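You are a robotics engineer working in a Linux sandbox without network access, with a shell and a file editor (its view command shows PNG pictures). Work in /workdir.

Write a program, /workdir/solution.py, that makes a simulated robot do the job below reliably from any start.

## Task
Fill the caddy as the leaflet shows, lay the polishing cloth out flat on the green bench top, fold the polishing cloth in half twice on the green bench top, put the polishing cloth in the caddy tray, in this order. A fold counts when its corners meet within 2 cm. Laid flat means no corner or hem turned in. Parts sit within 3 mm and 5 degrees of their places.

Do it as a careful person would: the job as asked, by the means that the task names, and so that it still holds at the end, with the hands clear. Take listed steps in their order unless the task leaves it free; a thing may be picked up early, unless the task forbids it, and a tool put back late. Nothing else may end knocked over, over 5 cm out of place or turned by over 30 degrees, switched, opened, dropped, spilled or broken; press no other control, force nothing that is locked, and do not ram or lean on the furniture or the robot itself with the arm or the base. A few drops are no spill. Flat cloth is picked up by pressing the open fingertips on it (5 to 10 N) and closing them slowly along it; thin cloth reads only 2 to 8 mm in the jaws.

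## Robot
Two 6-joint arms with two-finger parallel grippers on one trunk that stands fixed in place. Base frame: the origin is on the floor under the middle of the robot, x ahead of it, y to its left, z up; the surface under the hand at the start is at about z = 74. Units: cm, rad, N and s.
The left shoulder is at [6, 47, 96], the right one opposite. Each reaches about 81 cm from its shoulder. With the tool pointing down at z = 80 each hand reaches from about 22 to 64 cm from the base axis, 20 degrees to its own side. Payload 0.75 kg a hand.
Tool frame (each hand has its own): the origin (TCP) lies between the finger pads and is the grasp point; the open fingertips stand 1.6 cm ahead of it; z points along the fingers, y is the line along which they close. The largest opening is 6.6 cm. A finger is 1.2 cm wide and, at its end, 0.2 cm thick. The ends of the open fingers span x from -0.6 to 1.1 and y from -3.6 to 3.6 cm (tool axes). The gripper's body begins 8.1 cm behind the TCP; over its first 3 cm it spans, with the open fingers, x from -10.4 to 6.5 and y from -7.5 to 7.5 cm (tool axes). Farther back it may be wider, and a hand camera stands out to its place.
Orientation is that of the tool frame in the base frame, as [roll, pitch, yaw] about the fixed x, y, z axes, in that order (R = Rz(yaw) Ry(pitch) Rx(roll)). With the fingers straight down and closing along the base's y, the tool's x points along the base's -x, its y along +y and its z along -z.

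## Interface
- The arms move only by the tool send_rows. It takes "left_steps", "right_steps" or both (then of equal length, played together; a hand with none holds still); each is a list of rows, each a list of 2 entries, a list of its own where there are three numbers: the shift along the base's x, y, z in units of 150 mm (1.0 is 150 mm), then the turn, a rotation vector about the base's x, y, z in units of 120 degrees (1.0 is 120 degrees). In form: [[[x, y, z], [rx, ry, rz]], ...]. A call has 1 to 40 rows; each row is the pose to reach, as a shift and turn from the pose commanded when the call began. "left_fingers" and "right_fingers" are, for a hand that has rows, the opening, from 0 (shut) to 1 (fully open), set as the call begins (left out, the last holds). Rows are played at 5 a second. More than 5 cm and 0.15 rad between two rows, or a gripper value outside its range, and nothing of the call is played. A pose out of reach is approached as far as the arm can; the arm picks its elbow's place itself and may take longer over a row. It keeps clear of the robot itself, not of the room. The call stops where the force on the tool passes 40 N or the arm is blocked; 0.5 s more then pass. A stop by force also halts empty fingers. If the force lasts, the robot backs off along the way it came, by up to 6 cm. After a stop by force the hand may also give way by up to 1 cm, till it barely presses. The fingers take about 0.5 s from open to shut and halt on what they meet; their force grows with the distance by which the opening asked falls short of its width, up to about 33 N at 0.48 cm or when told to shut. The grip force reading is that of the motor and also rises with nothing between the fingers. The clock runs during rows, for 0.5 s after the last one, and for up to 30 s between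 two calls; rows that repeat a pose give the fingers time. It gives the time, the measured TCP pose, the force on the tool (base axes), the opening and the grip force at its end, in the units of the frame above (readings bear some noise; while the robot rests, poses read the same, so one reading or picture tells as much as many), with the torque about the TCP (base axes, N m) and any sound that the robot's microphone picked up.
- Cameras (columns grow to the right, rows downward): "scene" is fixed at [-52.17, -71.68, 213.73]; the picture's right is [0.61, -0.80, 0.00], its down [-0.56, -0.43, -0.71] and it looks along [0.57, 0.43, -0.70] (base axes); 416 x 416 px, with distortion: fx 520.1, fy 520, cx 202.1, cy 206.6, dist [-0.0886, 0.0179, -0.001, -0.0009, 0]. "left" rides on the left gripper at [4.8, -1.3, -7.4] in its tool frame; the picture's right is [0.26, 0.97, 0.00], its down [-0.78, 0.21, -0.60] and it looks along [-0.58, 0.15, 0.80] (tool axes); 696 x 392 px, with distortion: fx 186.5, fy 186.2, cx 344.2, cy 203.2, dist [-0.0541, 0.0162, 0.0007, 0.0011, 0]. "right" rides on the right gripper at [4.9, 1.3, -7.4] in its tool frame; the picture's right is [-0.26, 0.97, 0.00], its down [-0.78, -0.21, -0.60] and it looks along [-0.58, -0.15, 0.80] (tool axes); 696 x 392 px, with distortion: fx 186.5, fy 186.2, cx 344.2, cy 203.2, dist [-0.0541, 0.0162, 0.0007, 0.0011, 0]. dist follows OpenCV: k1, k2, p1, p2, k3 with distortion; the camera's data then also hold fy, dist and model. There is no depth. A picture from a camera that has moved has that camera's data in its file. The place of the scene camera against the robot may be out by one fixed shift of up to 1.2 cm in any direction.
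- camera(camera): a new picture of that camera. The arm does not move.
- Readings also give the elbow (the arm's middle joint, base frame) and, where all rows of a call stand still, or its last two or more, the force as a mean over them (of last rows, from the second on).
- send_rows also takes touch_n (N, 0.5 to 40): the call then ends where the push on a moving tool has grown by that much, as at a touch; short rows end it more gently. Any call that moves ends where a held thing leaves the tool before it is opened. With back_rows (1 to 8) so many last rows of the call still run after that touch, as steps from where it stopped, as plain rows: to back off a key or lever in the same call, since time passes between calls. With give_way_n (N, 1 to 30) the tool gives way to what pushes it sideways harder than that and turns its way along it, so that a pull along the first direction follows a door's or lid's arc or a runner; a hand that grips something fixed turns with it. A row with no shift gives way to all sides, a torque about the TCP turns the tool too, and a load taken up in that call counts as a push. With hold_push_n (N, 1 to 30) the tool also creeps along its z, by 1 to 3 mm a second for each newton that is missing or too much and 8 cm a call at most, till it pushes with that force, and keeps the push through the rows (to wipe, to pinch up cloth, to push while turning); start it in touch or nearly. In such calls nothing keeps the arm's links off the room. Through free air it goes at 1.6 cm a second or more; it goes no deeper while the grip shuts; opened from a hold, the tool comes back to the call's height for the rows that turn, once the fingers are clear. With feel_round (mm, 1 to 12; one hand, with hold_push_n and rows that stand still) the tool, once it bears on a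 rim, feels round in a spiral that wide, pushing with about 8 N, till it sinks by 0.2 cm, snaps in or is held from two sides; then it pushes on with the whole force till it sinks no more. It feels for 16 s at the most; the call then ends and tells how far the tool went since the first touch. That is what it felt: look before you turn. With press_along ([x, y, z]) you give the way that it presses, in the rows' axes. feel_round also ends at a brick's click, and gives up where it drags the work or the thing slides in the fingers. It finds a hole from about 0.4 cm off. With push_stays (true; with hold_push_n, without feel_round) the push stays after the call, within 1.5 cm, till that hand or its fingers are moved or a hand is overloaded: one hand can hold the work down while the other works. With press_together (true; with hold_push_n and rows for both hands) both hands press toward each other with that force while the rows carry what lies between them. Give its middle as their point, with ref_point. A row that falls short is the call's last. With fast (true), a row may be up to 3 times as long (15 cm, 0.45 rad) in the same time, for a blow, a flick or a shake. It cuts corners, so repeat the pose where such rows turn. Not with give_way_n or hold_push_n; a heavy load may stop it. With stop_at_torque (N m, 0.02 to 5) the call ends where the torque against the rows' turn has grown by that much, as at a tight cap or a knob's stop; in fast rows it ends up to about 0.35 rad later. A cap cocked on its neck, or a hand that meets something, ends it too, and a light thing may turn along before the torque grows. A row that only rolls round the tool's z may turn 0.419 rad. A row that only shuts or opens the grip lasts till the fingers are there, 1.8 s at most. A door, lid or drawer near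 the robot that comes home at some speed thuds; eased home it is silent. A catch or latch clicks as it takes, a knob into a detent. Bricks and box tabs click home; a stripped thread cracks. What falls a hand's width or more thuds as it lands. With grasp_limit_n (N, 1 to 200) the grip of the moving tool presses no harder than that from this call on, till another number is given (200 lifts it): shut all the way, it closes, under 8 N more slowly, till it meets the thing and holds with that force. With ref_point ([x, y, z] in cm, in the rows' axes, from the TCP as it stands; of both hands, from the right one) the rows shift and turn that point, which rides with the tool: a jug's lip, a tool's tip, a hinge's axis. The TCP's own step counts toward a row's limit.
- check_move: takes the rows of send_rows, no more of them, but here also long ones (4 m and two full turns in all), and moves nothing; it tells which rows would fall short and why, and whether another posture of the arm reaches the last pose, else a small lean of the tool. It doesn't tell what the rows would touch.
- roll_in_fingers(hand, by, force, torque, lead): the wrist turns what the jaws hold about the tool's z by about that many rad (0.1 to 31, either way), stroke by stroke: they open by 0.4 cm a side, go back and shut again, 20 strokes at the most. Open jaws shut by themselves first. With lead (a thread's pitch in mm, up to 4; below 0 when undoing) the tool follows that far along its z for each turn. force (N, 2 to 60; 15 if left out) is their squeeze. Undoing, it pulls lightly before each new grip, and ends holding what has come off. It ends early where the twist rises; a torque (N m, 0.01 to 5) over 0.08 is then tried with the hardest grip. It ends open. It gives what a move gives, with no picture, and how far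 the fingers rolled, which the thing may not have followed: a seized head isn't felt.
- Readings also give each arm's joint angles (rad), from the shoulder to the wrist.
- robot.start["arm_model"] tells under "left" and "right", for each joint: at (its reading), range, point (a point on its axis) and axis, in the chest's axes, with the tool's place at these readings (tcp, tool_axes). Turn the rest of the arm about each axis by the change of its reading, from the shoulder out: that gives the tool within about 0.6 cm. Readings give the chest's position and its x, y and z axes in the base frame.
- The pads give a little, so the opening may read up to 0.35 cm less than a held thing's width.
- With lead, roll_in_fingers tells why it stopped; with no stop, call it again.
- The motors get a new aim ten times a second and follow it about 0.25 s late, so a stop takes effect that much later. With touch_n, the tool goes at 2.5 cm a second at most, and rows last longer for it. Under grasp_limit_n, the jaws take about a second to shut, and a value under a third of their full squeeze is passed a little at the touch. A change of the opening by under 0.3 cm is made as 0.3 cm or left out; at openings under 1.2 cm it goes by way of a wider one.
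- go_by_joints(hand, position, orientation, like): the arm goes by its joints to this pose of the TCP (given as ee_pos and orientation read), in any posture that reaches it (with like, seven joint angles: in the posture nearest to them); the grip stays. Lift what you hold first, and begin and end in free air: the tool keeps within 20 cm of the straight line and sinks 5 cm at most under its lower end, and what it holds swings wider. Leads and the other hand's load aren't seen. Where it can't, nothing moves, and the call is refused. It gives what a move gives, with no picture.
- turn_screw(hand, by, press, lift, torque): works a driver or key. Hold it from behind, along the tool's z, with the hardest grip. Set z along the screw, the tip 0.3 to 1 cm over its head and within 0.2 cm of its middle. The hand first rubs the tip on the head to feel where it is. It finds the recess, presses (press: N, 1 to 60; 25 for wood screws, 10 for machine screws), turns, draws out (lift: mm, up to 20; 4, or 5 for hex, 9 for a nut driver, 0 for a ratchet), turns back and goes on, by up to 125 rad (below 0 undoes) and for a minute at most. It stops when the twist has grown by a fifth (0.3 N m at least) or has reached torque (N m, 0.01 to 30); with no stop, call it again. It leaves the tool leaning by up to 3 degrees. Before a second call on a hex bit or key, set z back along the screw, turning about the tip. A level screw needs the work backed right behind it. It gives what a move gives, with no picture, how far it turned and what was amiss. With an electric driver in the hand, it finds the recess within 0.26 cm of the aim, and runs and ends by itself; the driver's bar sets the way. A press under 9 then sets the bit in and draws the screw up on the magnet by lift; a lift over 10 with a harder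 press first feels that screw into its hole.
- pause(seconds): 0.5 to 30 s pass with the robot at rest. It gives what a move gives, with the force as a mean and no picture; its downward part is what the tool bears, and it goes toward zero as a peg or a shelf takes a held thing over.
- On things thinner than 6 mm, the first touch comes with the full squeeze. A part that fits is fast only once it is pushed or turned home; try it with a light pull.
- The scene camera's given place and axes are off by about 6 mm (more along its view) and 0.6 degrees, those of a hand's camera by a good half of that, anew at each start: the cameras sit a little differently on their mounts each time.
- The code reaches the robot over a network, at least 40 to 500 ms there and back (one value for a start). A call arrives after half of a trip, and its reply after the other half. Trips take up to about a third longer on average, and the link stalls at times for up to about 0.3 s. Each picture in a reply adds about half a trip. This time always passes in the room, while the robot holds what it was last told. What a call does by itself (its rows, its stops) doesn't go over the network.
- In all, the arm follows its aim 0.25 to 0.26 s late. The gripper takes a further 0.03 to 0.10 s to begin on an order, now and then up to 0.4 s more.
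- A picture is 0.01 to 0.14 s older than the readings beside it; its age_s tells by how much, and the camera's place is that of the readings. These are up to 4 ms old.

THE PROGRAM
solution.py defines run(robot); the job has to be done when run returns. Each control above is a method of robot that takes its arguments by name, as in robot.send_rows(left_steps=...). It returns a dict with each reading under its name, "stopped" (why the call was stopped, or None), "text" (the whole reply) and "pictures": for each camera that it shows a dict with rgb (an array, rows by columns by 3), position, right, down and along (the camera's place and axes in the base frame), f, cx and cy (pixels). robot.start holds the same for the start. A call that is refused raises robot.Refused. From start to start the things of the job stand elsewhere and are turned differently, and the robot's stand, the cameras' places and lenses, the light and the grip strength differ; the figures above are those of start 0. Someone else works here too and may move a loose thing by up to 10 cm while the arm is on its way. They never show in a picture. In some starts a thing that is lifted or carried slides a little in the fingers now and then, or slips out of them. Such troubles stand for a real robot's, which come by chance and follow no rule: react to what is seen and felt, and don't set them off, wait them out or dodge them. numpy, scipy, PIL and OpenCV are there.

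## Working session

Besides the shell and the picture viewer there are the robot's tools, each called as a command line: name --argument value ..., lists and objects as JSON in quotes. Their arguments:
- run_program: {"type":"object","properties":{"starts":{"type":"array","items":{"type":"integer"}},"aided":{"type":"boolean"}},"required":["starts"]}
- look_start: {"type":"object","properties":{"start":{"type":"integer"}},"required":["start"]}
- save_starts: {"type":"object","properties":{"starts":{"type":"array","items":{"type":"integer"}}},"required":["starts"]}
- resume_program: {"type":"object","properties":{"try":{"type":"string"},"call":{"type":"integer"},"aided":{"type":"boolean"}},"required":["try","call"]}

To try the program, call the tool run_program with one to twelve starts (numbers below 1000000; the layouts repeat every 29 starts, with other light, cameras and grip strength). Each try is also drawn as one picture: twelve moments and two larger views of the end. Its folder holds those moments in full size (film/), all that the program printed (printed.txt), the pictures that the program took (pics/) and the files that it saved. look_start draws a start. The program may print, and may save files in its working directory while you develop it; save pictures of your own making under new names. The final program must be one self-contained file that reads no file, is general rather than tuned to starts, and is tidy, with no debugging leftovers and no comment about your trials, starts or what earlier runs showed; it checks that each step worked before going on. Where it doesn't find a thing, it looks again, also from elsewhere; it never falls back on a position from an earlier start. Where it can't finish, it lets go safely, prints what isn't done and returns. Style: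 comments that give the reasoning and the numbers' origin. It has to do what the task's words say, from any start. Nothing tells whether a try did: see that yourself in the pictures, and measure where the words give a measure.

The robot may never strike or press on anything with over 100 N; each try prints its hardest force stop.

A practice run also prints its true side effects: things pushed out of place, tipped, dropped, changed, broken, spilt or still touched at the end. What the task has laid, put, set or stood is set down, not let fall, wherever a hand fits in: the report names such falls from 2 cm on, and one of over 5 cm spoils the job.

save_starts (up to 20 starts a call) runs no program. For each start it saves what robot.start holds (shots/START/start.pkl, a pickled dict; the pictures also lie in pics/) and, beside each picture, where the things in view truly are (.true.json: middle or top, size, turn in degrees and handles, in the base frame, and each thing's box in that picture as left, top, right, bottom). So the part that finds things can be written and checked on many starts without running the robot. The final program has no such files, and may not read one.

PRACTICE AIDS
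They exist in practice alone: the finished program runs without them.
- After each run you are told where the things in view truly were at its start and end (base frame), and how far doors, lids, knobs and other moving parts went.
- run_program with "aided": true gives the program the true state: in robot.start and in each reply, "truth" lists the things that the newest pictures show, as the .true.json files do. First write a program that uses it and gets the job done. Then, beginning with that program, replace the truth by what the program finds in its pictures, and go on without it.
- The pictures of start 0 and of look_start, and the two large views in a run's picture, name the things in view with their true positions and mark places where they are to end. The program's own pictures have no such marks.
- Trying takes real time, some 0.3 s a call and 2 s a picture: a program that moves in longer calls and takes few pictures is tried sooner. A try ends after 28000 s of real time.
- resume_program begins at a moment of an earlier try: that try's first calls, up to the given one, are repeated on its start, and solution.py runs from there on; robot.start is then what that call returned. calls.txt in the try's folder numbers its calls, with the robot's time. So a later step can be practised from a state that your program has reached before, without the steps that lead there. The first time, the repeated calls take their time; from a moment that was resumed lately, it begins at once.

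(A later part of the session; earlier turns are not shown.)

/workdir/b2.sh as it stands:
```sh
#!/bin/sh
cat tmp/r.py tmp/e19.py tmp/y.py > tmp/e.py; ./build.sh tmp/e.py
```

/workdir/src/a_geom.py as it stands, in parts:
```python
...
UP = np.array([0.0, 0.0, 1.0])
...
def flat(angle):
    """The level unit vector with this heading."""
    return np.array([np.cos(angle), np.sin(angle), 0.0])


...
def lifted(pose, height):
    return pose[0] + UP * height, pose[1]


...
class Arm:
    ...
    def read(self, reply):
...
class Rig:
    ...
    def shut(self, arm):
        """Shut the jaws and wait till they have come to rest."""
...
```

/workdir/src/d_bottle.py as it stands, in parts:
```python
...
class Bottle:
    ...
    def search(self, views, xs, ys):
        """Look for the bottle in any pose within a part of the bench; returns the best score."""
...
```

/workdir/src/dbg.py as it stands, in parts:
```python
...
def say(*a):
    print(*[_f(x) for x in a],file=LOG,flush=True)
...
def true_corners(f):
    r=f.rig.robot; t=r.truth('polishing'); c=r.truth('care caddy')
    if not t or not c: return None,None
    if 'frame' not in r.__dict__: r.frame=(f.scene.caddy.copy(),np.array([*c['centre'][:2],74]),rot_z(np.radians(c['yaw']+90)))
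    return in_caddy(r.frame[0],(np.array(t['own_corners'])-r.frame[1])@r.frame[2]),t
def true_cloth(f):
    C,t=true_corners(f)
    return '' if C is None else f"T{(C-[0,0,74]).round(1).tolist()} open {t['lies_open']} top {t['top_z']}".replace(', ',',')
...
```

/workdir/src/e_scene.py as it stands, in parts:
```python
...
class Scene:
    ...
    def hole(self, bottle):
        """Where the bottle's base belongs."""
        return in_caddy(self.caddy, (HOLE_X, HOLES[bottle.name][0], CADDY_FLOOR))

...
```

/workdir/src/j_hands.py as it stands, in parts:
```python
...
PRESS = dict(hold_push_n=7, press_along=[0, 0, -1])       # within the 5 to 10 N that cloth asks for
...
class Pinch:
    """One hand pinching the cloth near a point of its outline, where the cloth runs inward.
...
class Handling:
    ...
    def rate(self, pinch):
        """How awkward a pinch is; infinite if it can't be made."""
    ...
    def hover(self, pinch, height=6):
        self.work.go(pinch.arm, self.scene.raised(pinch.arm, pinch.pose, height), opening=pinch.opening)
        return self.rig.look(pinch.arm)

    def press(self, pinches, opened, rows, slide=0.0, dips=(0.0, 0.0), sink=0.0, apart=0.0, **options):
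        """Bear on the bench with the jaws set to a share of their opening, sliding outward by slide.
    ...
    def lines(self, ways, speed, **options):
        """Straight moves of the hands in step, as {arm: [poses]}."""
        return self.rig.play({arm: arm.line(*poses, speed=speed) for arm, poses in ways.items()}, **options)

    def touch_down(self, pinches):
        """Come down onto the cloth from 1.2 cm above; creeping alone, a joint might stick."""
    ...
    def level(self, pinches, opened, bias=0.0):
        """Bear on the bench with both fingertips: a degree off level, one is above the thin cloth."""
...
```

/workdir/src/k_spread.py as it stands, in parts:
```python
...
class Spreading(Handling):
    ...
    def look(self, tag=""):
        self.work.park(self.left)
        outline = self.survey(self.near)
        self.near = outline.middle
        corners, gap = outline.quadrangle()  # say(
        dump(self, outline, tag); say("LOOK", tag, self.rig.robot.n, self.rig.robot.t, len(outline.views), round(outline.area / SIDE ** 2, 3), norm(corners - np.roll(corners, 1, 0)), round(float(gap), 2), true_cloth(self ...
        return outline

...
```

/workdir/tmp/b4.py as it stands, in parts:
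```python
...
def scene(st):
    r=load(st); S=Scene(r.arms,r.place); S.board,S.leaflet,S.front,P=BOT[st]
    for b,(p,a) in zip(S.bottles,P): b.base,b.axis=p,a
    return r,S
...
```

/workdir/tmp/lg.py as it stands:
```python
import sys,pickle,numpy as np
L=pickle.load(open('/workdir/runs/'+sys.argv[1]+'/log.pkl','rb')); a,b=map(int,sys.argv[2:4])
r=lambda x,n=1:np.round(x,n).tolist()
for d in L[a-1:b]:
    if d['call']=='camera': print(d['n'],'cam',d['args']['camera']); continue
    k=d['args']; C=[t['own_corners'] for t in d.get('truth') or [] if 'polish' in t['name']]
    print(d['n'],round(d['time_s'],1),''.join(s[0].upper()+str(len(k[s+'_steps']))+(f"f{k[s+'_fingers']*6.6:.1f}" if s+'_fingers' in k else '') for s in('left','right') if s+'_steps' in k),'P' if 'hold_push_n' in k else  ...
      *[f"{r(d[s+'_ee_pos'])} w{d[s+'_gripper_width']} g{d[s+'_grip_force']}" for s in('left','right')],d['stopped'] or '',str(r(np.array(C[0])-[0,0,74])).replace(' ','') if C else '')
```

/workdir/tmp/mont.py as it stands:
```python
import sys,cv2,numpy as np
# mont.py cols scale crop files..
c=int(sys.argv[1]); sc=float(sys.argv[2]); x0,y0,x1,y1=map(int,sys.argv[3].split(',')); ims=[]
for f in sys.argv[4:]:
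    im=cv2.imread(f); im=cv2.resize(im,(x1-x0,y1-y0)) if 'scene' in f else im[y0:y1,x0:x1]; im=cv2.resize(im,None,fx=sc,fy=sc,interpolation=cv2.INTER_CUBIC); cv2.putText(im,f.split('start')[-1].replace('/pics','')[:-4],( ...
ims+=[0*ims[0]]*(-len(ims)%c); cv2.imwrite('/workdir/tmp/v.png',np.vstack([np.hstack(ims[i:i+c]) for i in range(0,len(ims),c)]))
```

```bash
cd /workdir; cut -c1-330 runs/034_start482/log.txt; ls runs/034_start482/pics | tr '\n' ' '
```

```text
LOOK flat 9 297.3 3 1.0 [31.52, 31.31, 31.61, 30.92] 0.46 T[[60.4,-27.2,0.1],[59.8,3.6,0.3],[28.6,3.6,0.1],[28.8,-27.9,0.1]] open 0.98 top 75.0
  sighted right 11 [0.4, -0.4] [0.8, -0.2] -0.4 [0.949999988079071, 0.9399999976158142] [44.16, -26.42, 74.2] 0.0
  sighted left 13 [0.2, 0.0] [0.8, -0.2] 0.0 [0.949999988079071, 0.949999988079071] [43.69, 1.89, 74.2] 4.01
   level [-0.08, -0.09]
   level [-0.35, 0.02]
   level [-0.35, 0.14]
   level [-0.04, 0.14]
  pressed [[[0.0, -0.03, 0.11], 9.5], [[0.03, -0.0, 0.18], 8.6]]
  shut [[[-0.16, -0.14, 0.11], 0.74, 2.8], [[0.18, 0.04, 0.17], 0.85, 3.4]]
  up [0.26, 0.22] 325.8 T[[58.8,-27.2,0.1],[57.9,4.0,0.3],[30.3,3.4,0.1],[30.8,-28.1,0.1]] open 0.9 top 76.4
  hang 332.0 [0.0, 0.0] 29.01 T[[61.4,-20.2,1.0],[30.4,-21.8,1.2],[30.2,-22.1,1.7],[61.6,-20.4,1.1]] open 0.09 top 90.7
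  laid T[[61.2,-16.7,0.1],[29.7,-17.5,0.1],[29.6,-17.8,0.3],[61.0,-17.8,0.2]] open 0.47 top 77.2
LOOK fold1 32 353.8 2 0.52 [32.03, 15.87, 31.82, 15.75] 1.02 T[[61.3,-17.0,0.2],[29.8,-17.4,0.1],[29.8,-17.7,0.3],[61.1,-18.1,0.1]] open 0.51 top 75.6
  end left 34 [0.4, -0.4] 0.9700000286102295 [30.82, -3.04, 74.2] 25.78 [1.09, 0.73, 1.59, 0.21, 0.36, 2.43]
  end right 36 [0.4, -0.4] 0.9300000071525574 [29.7, -16.1, 74.2] 8.59 [0.84, 0.5, 1.99, 0.27, 0.61, 2.13]
   level [-0.26]
   level [-0.26]
  down [-1.2, 0.59, 3.96, 8.3] T[[61.3,-17.0,0.2],[29.9,-17.4,0.1],[29.9,-17.7,0.4],[61.1,-18.1,0.1]] open 0.51 top 75.6
   level [5.05]
   level [0.55]
   level [-0.2]
  drawn [0.46, 0.23, 3.96, 6.6] T[[61.3,-17.0,0.2],[31.8,-17.2,0.1],[31.9,-17.5,0.2],[61.1,-18.1,0.1]] open 0.49 top 76.5
  shut [2.78, 0.32, 0.3, 8.4] 376.9 T[[61.2,-17.1,0.2],[30.9,-17.2,0.1],[32.5,-17.5,0.4],[60.8,-18.4,0.2]] open 0.49 top 75.9
  up 0.22 T[[61.2,-17.1,0.2],[30.5,-17.3,0.1],[32.4,-17.5,1.8],[60.8,-18.4,0.2]] open 0.49 top 76.9
  down [[-0.51, 0.17, 4.51, 12.5]]
  step [[-0.04, 0.2, 3.51, 9.4]]
  step [[0.42, 0.19, 2.52, 10.0]]
  step [[0.88, 0.19, 1.48, 12.4]]
  shut [[1.51, 0.3, 0.63, 10.3]] 394.2
  lifted 58 0.26 0.22 T[[60.9,-16.4,0.2],[29.7,-14.5,0.1],[33.3,-17.0,5.3],[60.2,-17.4,0.2]] open 0.47 top 80.7
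  dragged T[[48.8,-15.9,0.2],[22.1,-9.4,-1.3],[22.5,-17.0,10.1],[47.9,-17.0,0.2]] open 0.4 top 86.5
  far 64 [48.71, -3.21, 74.0] [48.18, -16.91, 74.0] T[[48.7,-15.9,0.2],[23.6,-5.8,0.1],[32.0,-17.1,9.9],[47.8,-17.0,0.2]] open 0.33 top 86.7
  laid [45.76, -14.81, 74.0] [45.86, -14.52, 75.48] T[[48.7,-15.9,0.1],[33.2,-2.1,0.1],[45.0,-16.3,0.5],[47.8,-17.2,0.1]] open 0.24 top 77.1
  released T[[50.0,-16.0,0.2],[34.4,-3.0,0.3],[53.5,-16.0,1.2],[49.1,-17.5,0.1]] open 0.27 top 77.2
LOOK fold2 73 427.9 1 0.28 [17.08, 16.8, 17.59, 15.81] 1.68 T[[50.0,-16.0,0.2],[34.4,-3.0,0.3],[53.5,-16.1,1.2],[49.1,-17.5,0.1]] open 0.27 top 77.2
  side 0.17 [42.71, -2.73, 74.2] 0.0 [0.88, 1.08, 0.81, 0.18, 1.07, 0.81]
  down [-0.45, 0.22, 5.03, 11.8]
  shoved [0.18, 0.23, 5.07, 9.0] T[[50.0,-16.0,0.2],[34.4,-3.0,0.3],[53.5,-16.1,1.2],[49.1,-17.5,0.1]] open 0.27 top 77.1
  shut [2.99, 0.9, 0.33, 10.0] T[[50.1,-16.3,0.2],[35.0,-2.9,2.6],[53.6,-16.7,0.9],[49.3,-17.9,0.1]] open 0.27 top 77.2
  up 0.3 T[[50.1,-16.3,0.2],[34.3,-3.0,1.9],[53.3,-16.6,1.3],[49.3,-17.8,0.1]] open 0.27 top 77.9
  drawn [40.0, 9.51, 80.98] T[[46.9,-1.5,0.2],[31.0,9.9,6.8],[50.3,-1.4,0.9],[46.1,-2.7,0.1]] open 0.24 top 83.6
  drawn [40.21, 15.67, 81.32] T[[46.7,4.0,0.1],[31.1,16.1,7.5],[50.3,4.2,0.7],[46.2,3.1,0.1]] open 0.24 top 84.0
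  drawn [39.93, 26.57, 75.83] T[[46.0,12.4,0.7],[31.1,27.6,2.9],[49.8,13.1,1.3],[45.6,12.3,0.9]] open 0.27 top 78.6
  in tray T[[45.9,12.4,0.7],[31.0,27.6,0.8],[49.8,13.1,1.3],[45.6,12.3,0.9]] open 0.28 top 77.9
148_right.json 148_right.png 149_left.json 149_left.png 150_right.json 150_right.png 153_right.json 153_right.png 155_right.json 155_right.png 157_right.json 157_right.png 160_right.json 160_right.png 162_left.json 162_left.png 173_scene.json 173_scene.png 181_right.json 181_right.png 183_right.json 183_right.png 185_left.json 185_left.png 187_right.json 187_right.png 193_right.json 193_right.png 196_right.json 196_right.png 198_right.json 198_right.png 200_right.json 200_right.png 212_left.json 212_left.png 213_right.json 213_right.png 216_right.json 216_right.png 217_left.json 217_left.png 219_left.json 219_left.png 220_right.json 220_right.png 227_right.json 227_right.png 229_left.json 229_left.png 234_left.json 234_left.png 236_left.json 236_left.png 238_left.json 238_left.png 240_left.json 240_left.png 242_scene.json 242_scene.png 243_left.json 243_left.png 245_scene.json 245_scene.png 246_left.json 246_left.png 248_scene.json 248_scene.png 249_left.json 249_left.png 253_left.json 253_left.png 
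```

View /workdir/runs/034_start482/film.png

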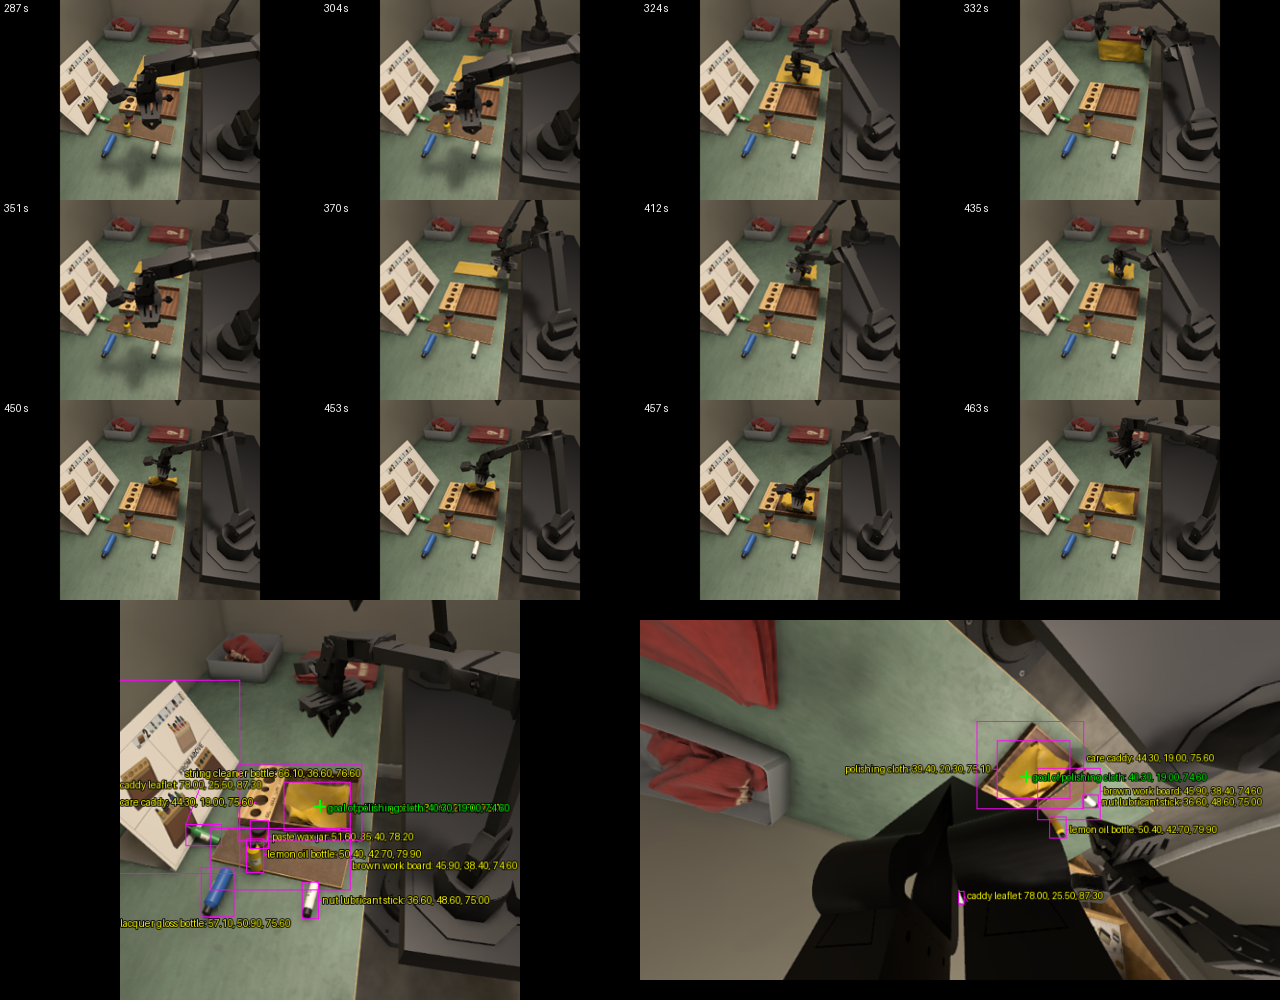

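```bash
cd /workdir/runs/034_start482/pics; python3 /workdir/tmp/mont.py 3 2 200,130,430,330 187_right.png 193_right.png 196_right.png 198_right.png 200_right.png 213_right.png; cd /workdir; python3 tmp/lg.py 034_start482 186 214
```

```text
(no output)
```

View /workdir/tmp/v.png

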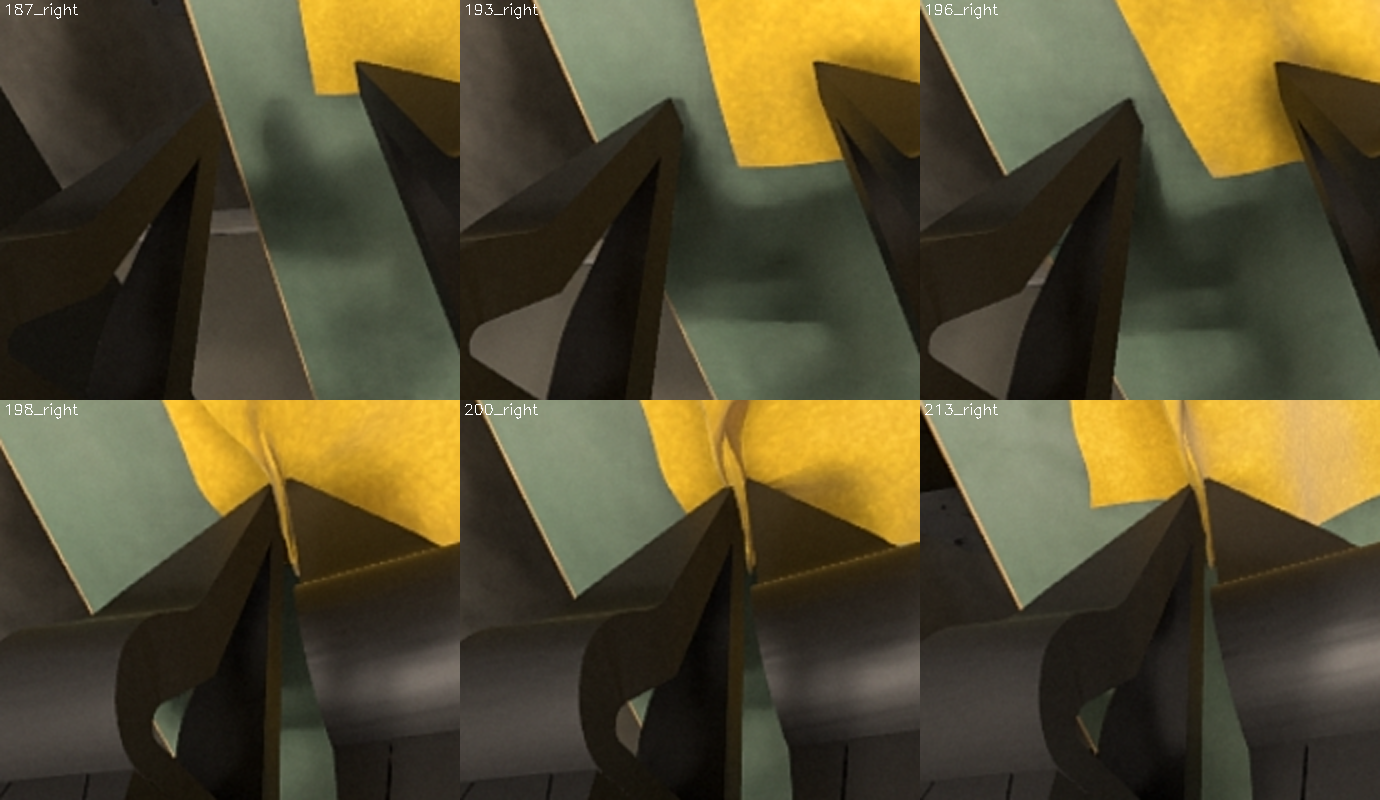

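```bash
cd /workdir
for r in 028 029 030 031 032; do echo $r; head -2 runs/${r}_start*/log.txt | cut -c1-200; done; grep -n . runs/034_start482/calls.txt | sed -n '112,120p;178,190p' | cut -c1-200; cat src/dbg.py
```

```text
028
LOOK flat 9 297.2 3 1.0 [31.61, 31.35, 31.54, 31.01] 0.47 T[[60.4,-27.2,0.1],[59.8,3.6,0.3],[28.6,3.6,0.1],[28.8,-27.9,0.1]] open 0.98 top 75.0
  sighted right 11 [0.4, -0.4] [0.8, 0.0] -0.2 [0.9399999976158142, 0.949999988079071] [44.1, -26.44, 74.2] 0.0
029
LOOK flat 9 297.2 3 1.0 [31.64, 31.36, 31.46, 30.87] 0.37 T[[60.4,-27.2,0.1],[59.8,3.6,0.3],[28.6,3.6,0.1],[28.8,-27.9,0.1]] open 0.98 top 75.0
  sighted right 11 [0.4, -0.4] [0.8, -0.2] -0.2 [0.949999988079071, 0.9599999785423279] [44.01, -26.39, 74.2] 0.0
030
LOOK flat 9 297.3 3 1.0 [31.55, 31.28, 31.57, 31.04] 0.46 T[[60.4,-27.2,0.1],[59.8,3.6,0.3],[28.6,3.6,0.1],[28.8,-27.9,0.1]] open 0.98 top 75.0
  sighted right 11 [0.4, -0.4] [0.8, 0.0] -0.21 [0.9399999976158142, 0.949999988079071] [44.12, -26.43, 74.2] 0.0
031
LOOK flat 9 297.3 3 1.0 [31.76, 31.47, 31.4, 30.81] 0.38 T[[60.4,-27.2,0.1],[59.8,3.6,0.3],[28.6,3.6,0.1],[28.8,-27.9,0.1]] open 0.98 top 75.0
  sighted right 11 [0.2, -0.2] [0.8, -0.2] -0.4 [0.9300000071525574, 0.949999988079071] [43.99, -26.43, 74.2] 0.0
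032
LOOK flat 9 297.2 3 1.0 [31.59, 31.32, 31.55, 31.05] 0.47 T[[60.4,-27.2,0.1],[59.8,3.6,0.3],[28.6,3.6,0.1],[28.8,-27.9,0.1]] open 0.98 top 75.0
  sighted right 11 [0.4, -0.4] [0.8, 0.0] -0.2 [0.9399999976158142, 0.949999988079071] [44.12, -26.43, 74.2] 0.0
112:112 281.1 s send_rows
113:113 281.2 s camera
114:114 283.4 s send_rows
115:115 283.6 s camera
116:116 286.6 s send_rows
117:117 286.8 s camera
118:118 287.1 s camera
119:119 287.3 s camera
120:120 288.9 s send_rows
178:178 400.9 s send_rows
179:179 404.2 s send_rows
180:180 404.3 s camera
181:181 404.6 s camera
182:182 409.3 s send_rows
183:183 409.4 s camera
184:184 409.7 s camera
185:185 412.1 s send_rows
186:186 414.4 s send_rows
187:187 416.7 s send_rows
188:188 421.8 s send_rows
189:189 427.9 s send_rows
190:190 428.0 s camera
import pickle, time
RANGE=[[-3.05433,3.05433],[-1.81514,1.22173],[0,0],[0.03491,3.10669],[-3.05433,3.05433],[-1.8326,2.19911],[-3.05433,3.05433]]
MODEL={'left':{'point':[0,[6,47,0]],'range':RANGE},'right':{'point':[0,[6,-47,0]],'range':RANGE}}
class Spy:
    """development only: logs every call"""
    def __init__(s,robot): s._r=robot; s.start=dict(robot.start); s.start.setdefault('arm_model',MODEL); s.start.setdefault('chest position',[0,0,96]); s.Refused=robot.Refused; s.log=[]; s.last=robot.start; s.t=0; s.n=0
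    def __getattr__(s,name):
        f=getattr(s._r,name)
        def call(**k):
            r=f(**k); s.last=r; s.t=r.get('time_s',s.t)
            d={a:b for a,b in r.items() if a!='pictures'}; d.update(call=name,args=k,n=len(s.log)+1)
            if name=='camera': d['pic']={a:b for a,b in r['pictures'][k['camera']].items() if a!='rgb'}
            s.log.append(d); s.n=len(s.log); return r
        return call
    def truth(s,name):
        for d in s.log[::-1]+[s.start]:
            for t in d.get('truth') or []:
                if name in t['name']: return t
    def save(s): pickle.dump(s.log,open('log.pkl','wb'))
LOG=open('log.txt','w')
def _f(x): return np.round(x,2).tolist() if isinstance(x,(np.ndarray,float,np.floating)) else [_f(y) for y in x] if isinstance(x,(list,tuple)) else x
def say(*a):
    print(*[_f(x) for x in a],file=LOG,flush=True)
def run(robot):
    spy=Spy(robot)
    try: main(spy)
    except Exception:
        import traceback; say(traceback.format_exc()); print('EXC',traceback.format_exc()[-200:])
    finally: spy.save()
KEY=dict(oil='oil',wax='wax',lube='lubricant',gloss='gloss',string='cleaner')
def true_of(f,b):
    """estimated middle less the true one, both in the caddy's frame"""
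    r=f.rig.robot; t=r.truth(KEY[b.name]); c=r.truth('care caddy')
    if not t or not c: return ''
    o,R=caddy_pose(f.scene.caddy); true=(np.array(t['centre'])-[*c['centre'][:2],74])@rot_z(np.radians(c['yaw']+90))
    return f"err {np.round((b.at(b.height/2)-o)@R-true,2).tolist()} tilt {t['tilt']}/{np.degrees(np.arccos(b.axis[2])):.1f}"

class Abort(Exception): pass
NTROUBLE=[0,3]
def abort_check():
    NTROUBLE[0]+=1
    if NTROUBLE[0]>=NTROUBLE[1]: raise Abort('too many troubles')
def true_corners(f):
    r=f.rig.robot; t=r.truth('polishing'); c=r.truth('care caddy')
    if not t or not c: return None,None
    if 'frame' not in r.__dict__: r.frame=(f.scene.caddy.copy(),np.array([*c['centre'][:2],74]),rot_z(np.radians(c['yaw']+90)))
    return in_caddy(r.frame[0],(np.array(t['own_corners'])-r.frame[1])@r.frame[2]),t
def true_cloth(f):
    C,t=true_corners(f)
    return '' if C is None else f"T{(C-[0,0,74]).round(1).tolist()} open {t['lies_open']} top {t['top_z']}".replace(', ',',')
def true_tip(f,p):
    C,t=true_corners(f)
    if C is None: return ''
    i=norm((C-p)[:,:2]).argmin(); return f"c{i} {(p-C[i])[:2].round(1).tolist()}"
def dump(f,O,tag):
    """top view of a survey"""
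    half,sc=25,6; m=np.array([45,f.edge-17]); n=2*half*sc; a=half-np.arange(n)/sc
    cells=grid(m[0]+a,m[1]+a,74.1); im=np.zeros((n,n,3),np.float32)
    for v in O.views[::-1]:
        u=v.project(cells); k=sample(v.free,u)>.99; im[k]=sample(v.rgb,u)[k]
    px=lambda p:(int((m[1]+half-p[1])*sc),int((m[0]+half-p[0])*sc))
    for p,h in zip(O.points[::3],O.hidden[::3]): cv2.circle(im,px(p),0,(255,0,0) if h else (0,0,255))
    for d,t,i,_ in O.corners()[:5]: cv2.putText(im,f'{d:.1f}',px(t-1.5*i),0,.4,(0,0,0))
    C=true_corners(f)[0]
    for k,c in enumerate([] if C is None else C): cv2.circle(im,px(c),3+k,(255,0,255) if c[2]<74.4 else (255,255,255))
    cv2.putText(im,f'{START} {f.rig.robot.n} {tag}',(2,12),0,.45,(255,255,255))
    cv2.imwrite(f'top_{f.rig.robot.n:04d}.png',np.clip(im,0,255).astype(np.uint8)[...,::-1])
import os
START=int(os.getcwd().split('start')[-1].split('_')[0]) if 'start' in os.getcwd() else 0
def true_near(f,arm):
    C,t=true_corners(f)
    if C is None: return ''
    p,R=arm.pose; i=norm(C-p).argmin(); return f"c{i} in tool {((C[i]-p)@R).round(1).tolist()}"
def tipz(p):
    a=p.arm; P,R=a.pose; s=-np.sign(R[:,1]@p.across); t=min((P+R@[x,s*a.width/2,TIP] for x in(-.6,1.1)),key=lambda t:t[2])
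    return [float((t-p.tip)@p.inward),float(t[2]-74),a.width,float(a.force[2])]
```

```bash
cd /workdir; sed -n '147,152p' runs/034_start482/calls.txt; cat > tmp/y.py <<'E'
def seat(w):
    for b in w.scene.bottles: b.base,b.axis,b.seated=w.scene.hole(b),UP,True
def trial(F,x,y,w,force,steps,limit=None,yaw=-np.pi/2,undo=True):
    a=F.right; tip=np.array([x,y,74.]); p=Pinch(a,tip,flat(yaw+np.pi/2),tip,yaw,w)
    say('TRIAL',x,w,force,steps,limit,F.rate(p),true_cloth(F))
    F.hover(p); F.touch_down([p]); PRESS['hold_push_n']=force; F.level([p],1)
    for k in range(steps):
        F.press([p],1-(k+1)/steps,4 if k==steps-1 else 2,**({'grasp_limit_n':limit} if limit else {})); say('   step',a.width,a.force[2],F.rig.robot.t,true_cloth(F))
    if limit: F.press([p],0,3,grasp_limit_n=200)
    F.lines({a:[lifted(p.pose,2.5)]},6,hold=1); F.rig.look(a); say('  up',a.width,true_cloth(F))
    if undo:
        F.touch_down([p]); F.level([p],0); F.press([p],1,5); F.lines({a:[lifted(p.pose,4)]},8,hold=1); F.rig.look(a); say('  undone',true_cloth(F))
def experiment(w,F):
    F.rig.look(F.right); C=true_corners(F)[0]; y=C[1:3,1].mean()+2.2
    trial(F,35,y,6.5,10,6,yaw=np.pi/2)
    trial(F,55,y,6.5,10,1,yaw=np.pi/2)
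    trial(F,45,y,6.5,10,1,7,yaw=np.pi/2)
E
./b2.sh; cat tmp/mock8.py | head -40
```

```text
147 351.6 s camera
148 353.8 s send_rows
149 353.9 s camera
150 359.0 s send_rows
151 359.1 s camera
152 365.3 s send_rows
from mock import *
import mock, dev
src=open('/workdir/tmp/mock5.py').read(); exec(src[src.index('class M2'):src.index('for cy in map')])
for cy in map(int,[a for a in sys.argv[1:] if a[0]!='-']):
    print('=====',cy); m,w,F=setup(cy); e=F.edge
    if ALL: stage('fold1'); m.poly=rect(28.5,60,e,e-31.5); O=F.look('f'); F.fold_once(O)
    y=-2.5; fe=F.far_end
    for x,dy in((28.6,0.7),(30,-1))[:1+ALL]:
        def far_end(b):
            m.poly=rect(36,x+19.5,y+dy,y+dy-15.5); return fe(b)
        F.far_end=far_end
        stage('fold2'); m.poly=rect(x,x+31.5,y+dy,y+dy-15.3); O=F.look('1')
        try: F.fold_again(O)
        except Trouble as t: print('TROUBLE',t); F.let_go()
    for x,dy in((32,1),(35,-1.5))[:1+ALL]:
        stage('tray'); m.poly=rect(x,x+15.5,y+dy,y+dy-15.5); O=F.look('2')
        try: F.put_in_tray(O)
        except Trouble as t: print('TROUBLE',t); F.let_go()
    stage('end')
```

resume_program --try "034_start482" --call 149 --aided true

```text
start 482: the program ran to its end; ended at 448 s after 64 calls; force stops 0; side effects: none; picture: runs/035_start482/film.png
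truly, at the start (base frame, cm): lemon oil bottle middle [50.4, 42.7, 79.9], turned 168.0 degrees; paste wax jar middle [51.6, 35.4, 78.2], turned -148.0 degrees; nut lubricant stick middle [36.6, 48.6, 75.0], turned -3.0 degrees; lacquer gloss bottle middle [57.1, 50.9, 75.6], turned 176.0 degrees; string cleaner bottle middle [66.1, 36.6, 76.6], turned 118.0 degrees; polishing cloth middle [43.0, -33.9, 76.1], its own corners [[38.2, -29.5, 74.1], [34.2, -37.4, 74.4], [49.4, -34.6, 74.1], [48.4, -23.7, 74.1]], 21% lying open; green bench top top [64.8, -1.5, 74.0], turned 90.0 degrees; caddy tray top [40.3, 19.0, 74.6], turned -90.0 degrees; care caddy middle [44.3, 19.0, 75.6], turned -90.0 degrees; brown work board middle [45.9, 38.4, 74.6], turned -94.0 degrees; caddy leaflet middle [78.0, 25.5, 87.3], turned -92.0 degrees
truly, at the end (base frame, cm): lemon oil bottle middle [50.4, 42.7, 79.9], turned 168.0 degrees; paste wax jar middle [51.6, 35.4, 78.2], turned -148.0 degrees; nut lubricant stick middle [36.6, 48.6, 75.0], turned -3.0 degrees; lacquer gloss bottle middle [57.1, 50.9, 75.6], turned 176.0 degrees; string cleaner bottle middle [66.1, 36.6, 76.6], turned 118.0 degrees; polishing cloth middle [45.3, -12.3, 74.5], its own corners [[59.2, -19.4, 74.7], [32.0, -19.4, 74.1], [32.7, -20.9, 74.1], [56.9, -21.6, 74.1]], 47% lying open; green bench top top [64.8, -1.5, 74.0], turned 90.0 degrees; caddy tray top [40.3, 19.0, 74.6], turned -90.0 degrees; brown work board middle [45.9, 38.4, 74.6], turned -94.0 degrees; care caddy middle [44.3, 19.0, 75.6], turned -90.0 degrees
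```

```bash
cd /workdir; grep -v level runs/035_start482/log.txt | cut -c1-230
```

```text
TRIAL 35 6.5 10 6 None 0.13 T[[61.3,-17.0,0.2],[29.8,-17.4,0.1],[29.8,-17.7,0.3],[61.1,-18.1,0.1]] open 0.51 top 75.6
   step 5.33 14.4 364.6 T[[61.0,-17.2,0.2],[30.6,-17.3,0.1],[30.4,-17.4,0.5],[60.7,-18.4,0.2]] open 0.5 top 75.6
   step 4.44 12.6 365.9 T[[60.5,-17.5,0.2],[31.0,-17.3,0.1],[30.8,-17.4,0.5],[60.1,-18.7,0.2]] open 0.49 top 75.9
   step 3.07 4.5 367.0 T[[59.9,-17.9,0.2],[31.6,-17.3,0.1],[31.4,-17.4,0.6],[59.4,-19.1,0.1]] open 0.48 top 75.9
   step 2.15 19.0 368.3 T[[59.9,-17.9,0.2],[32.0,-17.0,0.1],[31.9,-17.1,0.6],[58.7,-19.6,0.1]] open 0.47 top 76.0
   step 1.26 9.1 369.8 T[[59.9,-17.9,0.1],[32.0,-17.0,0.1],[32.5,-17.0,0.3],[58.0,-20.0,0.1]] open 0.47 top 76.5
   step 0.37 10.9 372.2 T[[59.9,-17.9,0.1],[32.1,-17.0,0.1],[33.2,-17.0,0.3],[58.0,-20.0,0.1]] open 0.47 top 77.1
  up 0.37 T[[59.9,-17.8,0.1],[32.9,-17.9,0.1],[34.3,-18.4,0.8],[58.1,-20.0,0.1]] open 0.46 top 78.7
  undone T[[59.9,-17.8,0.1],[30.3,-17.7,0.1],[30.5,-18.4,0.1],[58.1,-20.0,0.1]] open 0.48 top 76.6
TRIAL 55 6.5 10 1 None 0.28 T[[59.9,-17.8,0.1],[30.3,-17.7,0.1],[30.5,-18.4,0.1],[58.1,-20.0,0.1]] open 0.48 top 76.6
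   step 0.59 11.9 402.2 T[[57.7,-17.4,1.3],[30.2,-17.8,0.1],[30.2,-18.6,0.1],[56.5,-19.8,0.7]] open 0.47 top 76.6
  up 0.33 T[[57.7,-17.6,1.0],[30.2,-17.8,0.1],[30.2,-18.6,0.1],[56.2,-20.0,1.4]] open 0.46 top 77.0
  undone T[[60.7,-17.7,0.7],[30.5,-18.0,0.1],[30.4,-18.8,0.1],[58.5,-20.0,0.1]] open 0.49 top 76.3
TRIAL 45 6.5 10 1 7 0.16 T[[60.7,-17.7,0.7],[30.5,-18.0,0.1],[30.4,-18.8,0.1],[58.5,-20.0,0.1]] open 0.49 top 76.3
   step 1.63 12.2 431.9 T[[59.7,-18.5,0.6],[32.8,-19.1,0.1],[33.2,-20.1,0.1],[57.3,-20.8,0.1]] open 0.46 top 76.0
  up 1.0 T[[59.7,-18.5,0.6],[32.6,-19.2,0.1],[32.8,-20.4,0.1],[57.3,-20.9,0.1]] open 0.46 top 76.6
  undone T[[59.6,-18.5,0.7],[32.4,-18.9,0.1],[33.1,-20.4,0.1],[57.3,-20.8,0.1]] open 0.47 top 76.6
```

```bash
cd /workdir/runs/035_start482/pics; ls; python3 /workdir/tmp/mont.py 4 1.3 170,60,440,330 $(ls *_right.png | tail -9)
```

```text
184_right.json
184_right.png
185_left.json
185_left.png
186_right.json
186_right.png
187_right.json
187_right.png
189_right.json
189_right.png
201_right.json
201_right.png
210_right.json
210_right.png
212_right.json
212_right.png
222_right.json
222_right.png
231_right.json
231_right.png
233_right.json
233_right.png
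243_right.json
243_right.png
252_right.json
252_right.png
```

View /workdir/tmp/v.png

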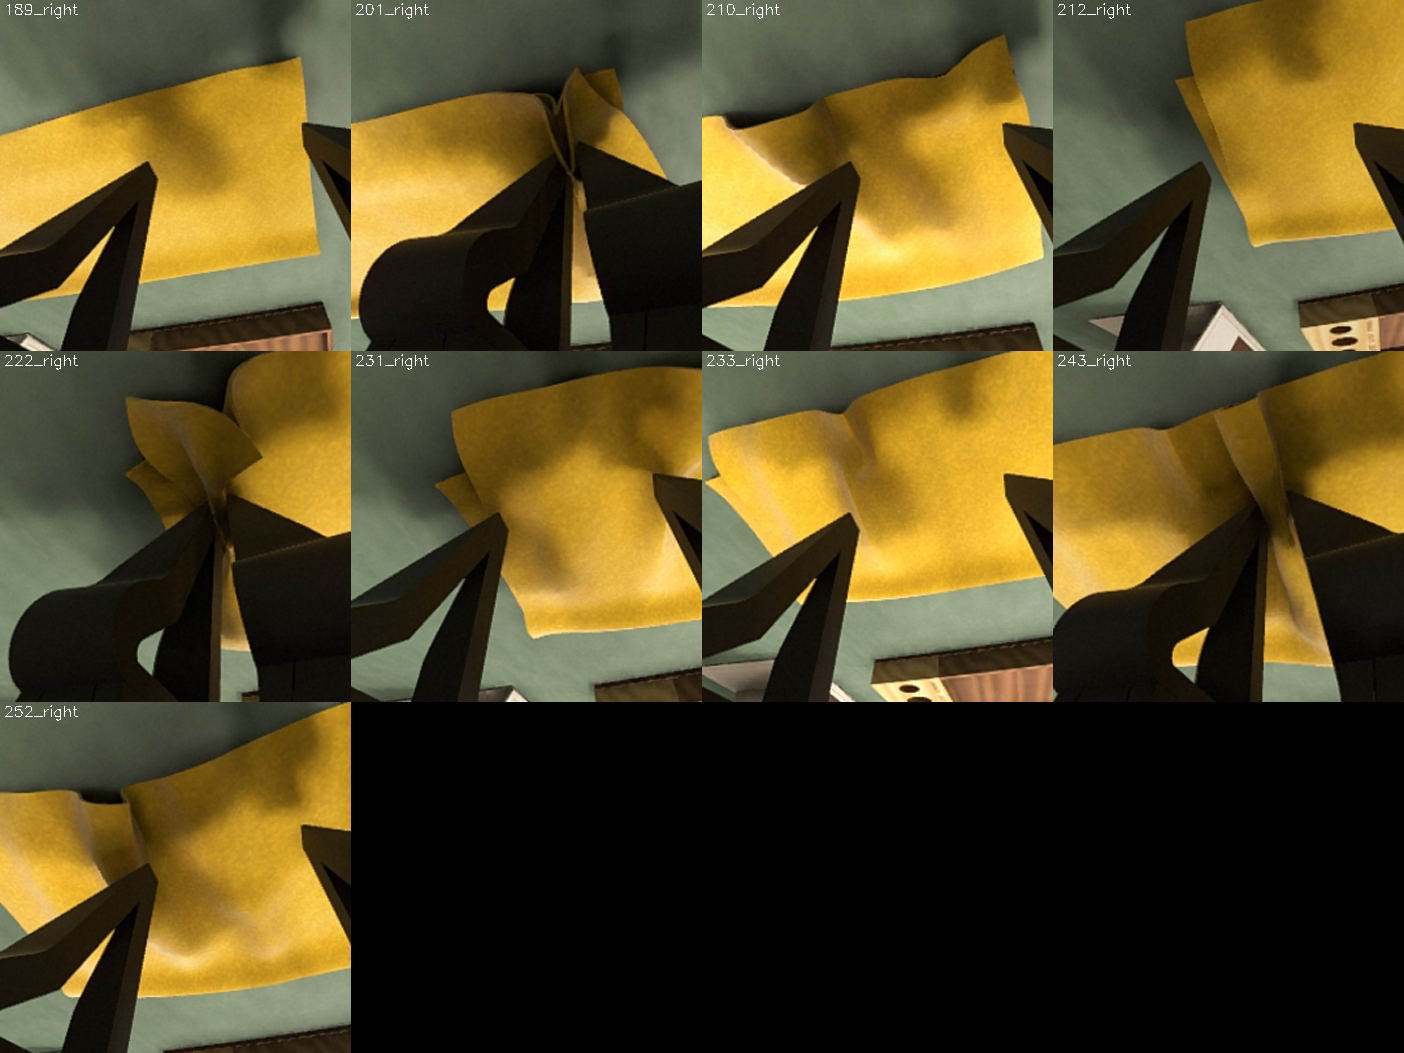

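```bash
cd /workdir
cat > tmp/f1.py <<'E'
import glob,re,ast,numpy as np
np.set_printoptions(precision=1,suppress=True,linewidth=200)
T=lambda l:np.array(ast.literal_eval(re.search(r'T(\[\[.*?\]\])',l).group(1)))
for f in sorted(glob.glob('runs/0[23][0-9]_start*/log.txt')):
    if int(f[5:8])<26: continue
    L=open(f).read().split('\n')
    for i,l in enumerate(L):
        if l.startswith('LOOK fold1') and 'T[[' in l:
            j=max([k for k in range(i) if L[k].startswith('LOOK') or L[k].startswith('FLAT')] or [0]); j0=max([k for k in range(i) if L[k].startswith('LOOK')] or [-1])
            if j0<0: continue
            ups=[k for k in range(j0,i) if L[k].startswith('  up')]
            if not ups: continue
            C0,C1,C2=T(L[j0]),T(L[ups[-1]]),T(l)
            nl,nr,fr,fl=[np.argmax(C0[:,:2]@d) for d in([-1,1],[-1,-1],[1,-1],[1,1])]
            d=(C1-C0)[:,0]
            print(f[5:17],len(ups),'draw L',d[[nl,fl]],'R',d[[nr,fr]],'err L',(C2[nl]-C2[fl])[:2],'R',(C2[nr]-C2[fr])[:2],l.split('T[[')[0][11:])
E
python3 tmp/f1.py
```

```text
026_start480 1 draw L [ 1.8 -2.2] R [ 1.9 -2.1] err L [ 0.6 -0.2] R [ 0.7 -0.6] 149 363.6 2 0.5 [31.96, 14.84, 32.02, 15.55] 0.59 
026_start481 1 draw L [ 1.5 -1.9] R [ 2.1 -1.7] err L [-0.9 -0.9] R [-0.2  0.6] 168 409.4 2 0.5 [32.37, 15.35, 31.41, 15.62] 1.17 
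026_start482 1 draw L [ 1.6 -1.9] R [ 2.2 -1.8] err L [-0.3 -1.6] R [ 0.1 -0.2] 140 343.4 2 0.5 [31.22, 15.09, 31.89, 15.58] 0.64 
026_start483 1 draw L [ 1.7 -2. ] R [ 1.7 -2.1] err L [-1.3  0.7] R [0.5 0.2] 238 569.1 3 0.49 [31.43, 15.14, 31.4, 15.28] 0.57 
026_start484 1 draw L [ 1.3 -2.4] R [ 1.9 -1.4] err L [-0.9 -1.7] R [-0.4  0.3] 153 382.2 3 0.49 [31.92, 15.53, 30.92, 15.23] 1.04 
026_start485 1 draw L [ 1.8 -2. ] R [ 2.5 -1.5] err L [-1.  -1.2] R [-0.2  0.1] 237 543.4 2 0.49 [31.49, 15.07, 31.11, 15.74] 0.59 
026_start488 1 draw L [ 1.5 -1.9] R [ 2. -2.] err L [-0.1 -1. ] R [ 0.2 -0.2] 218 526.1 2 0.5 [31.55, 14.94, 31.81, 15.76] 0.69 
026_start489 1 draw L [ 2.4 -1.9] R [ 2.  -1.9] err L [-0.4 -0.9] R [0.3 0.3] 240 528.3 1 0.5 [31.64, 15.15, 31.7, 15.74] 0.46 
026_start490 1 draw L [ 1.6 -2. ] R [ 1.9 -2. ] err L [ 0.1 -0.8] R [ 0.6 -0.4] 156 379.6 2 0.5 [31.56, 15.25, 32.04, 15.31] 0.46 
026_start491 1 draw L [ 1.5 -2.3] R [ 1.7 -1.7] err L [-0.3 -0.3] R [ 0.2 -0.2] 158 394.3 3 0.5 [31.07, 15.51, 31.88, 15.55] 0.53 
027_start482 1 draw L [ 1.7 -1.6] R [ 1.9 -1.8] err L [-0.7  0.2] R [-1.1 -0.5] 30 349.8 1 0.5 [15.58, 31.8, 15.41, 31.44] 0.5 
028_start482 1 draw L [ 1.8 -1.6] R [ 2.2 -1.6] err L [-0.4 -1.6] R [ 0.  -0.4] 29 349.9 2 0.49 [31.85, 14.99, 31.23, 15.37] 0.45 
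029_start482 1 draw L [ 1.6 -2.3] R [ 1.6 -2.1] err L [-0.2 -0.5] R [0.3 0.1] 33 355.7 2 0.51 [31.9, 15.4, 31.45, 15.76] 0.47 
030_start482 1 draw L [ 1.9 -1.4] R [ 1.6 -3.5] err L [-2.1 -2.5] R [-2.2  1.6] 33 355.9 2 0.5 [33.58, 14.39, 31.86, 16.1] 2.02 
031_start482 1 draw L [ 1.9 -1.7] R [ 1.9 -2.1] err L [-0.6 -1.9] R [-0.3  0.1] 33 355.0 2 0.5 [31.87, 14.93, 31.5, 15.51] 0.62 
032_start482 1 draw L [ 1.9 -4.5] R [ 2.3 -1.6] err L [0.1 1.4] R [ 0.2 -0.4] 30 351.7 2 0.5 [31.81, 14.92, 31.38, 15.97] 0.9 
033_start492 1 draw L [ 1.7 -1.7] R [ 1.8 -2. ] err L [-0.1 -0.4] R [0. 0.] 136 339.4 2 0.5 [31.62, 15.12, 31.81, 15.83] 0.62 
033_start497 2 draw L [ 1.8 -2.4] R [ 1.4 -1.6] err L [-0.2  1.1] R [0.  0.1] 213 579.0 2 0.49 [31.68, 14.51, 31.9, 15.99] 0.68 
033_start498 1 draw L [ 1.9 -1.6] R [ 1.4 -2.3] err L [-0.5 -1.8] R [0.  0.3] 148 380.4 2 0.47 [31.39, 14.47, 31.26, 14.85] 0.74 
033_start499 2 draw L [ 0.1 -3.1] R [ 2.6 -1.6] err L [ 0.7 -0.6] R [ 1.1 -1.1] 205 466.3 2 0.49 [32.7, 14.64, 31.14, 15.55] 1.28 
033_start500 1 draw L [ 0.9 -1.3] R [ 1.7 -1.5] err L [ 0.5 -1.2] R [ 1.  -0.2] 210 464.2 2 0.5 [32.18, 14.73, 31.78, 15.44] 0.52 
033_start501 1 draw L [ 1.3 -3.9] R [ 1.3 -2. ] err L [1.8 0.1] R [ 2.2 -0.4] 251 620.0 2 0.48 [33.4, 14.54, 31.28, 14.97] 1.51 
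033_start503 1 draw L [ 1.4 -1.8] R [ 2.6 -1.4] err L [-0.6 -1.5] R [-0.1  0.1] 195 512.9 2 0.49 [31.74, 14.59, 31.37, 15.61] 0.84 
034_start482 1 draw L [ 1.7 -1.9] R [ 2.  -1.6] err L [ 0.  -0.3] R [-0.2 -1.1] 32 353.8 2 0.52 [32.03, 15.87, 31.82, 15.75] 1.02 
```

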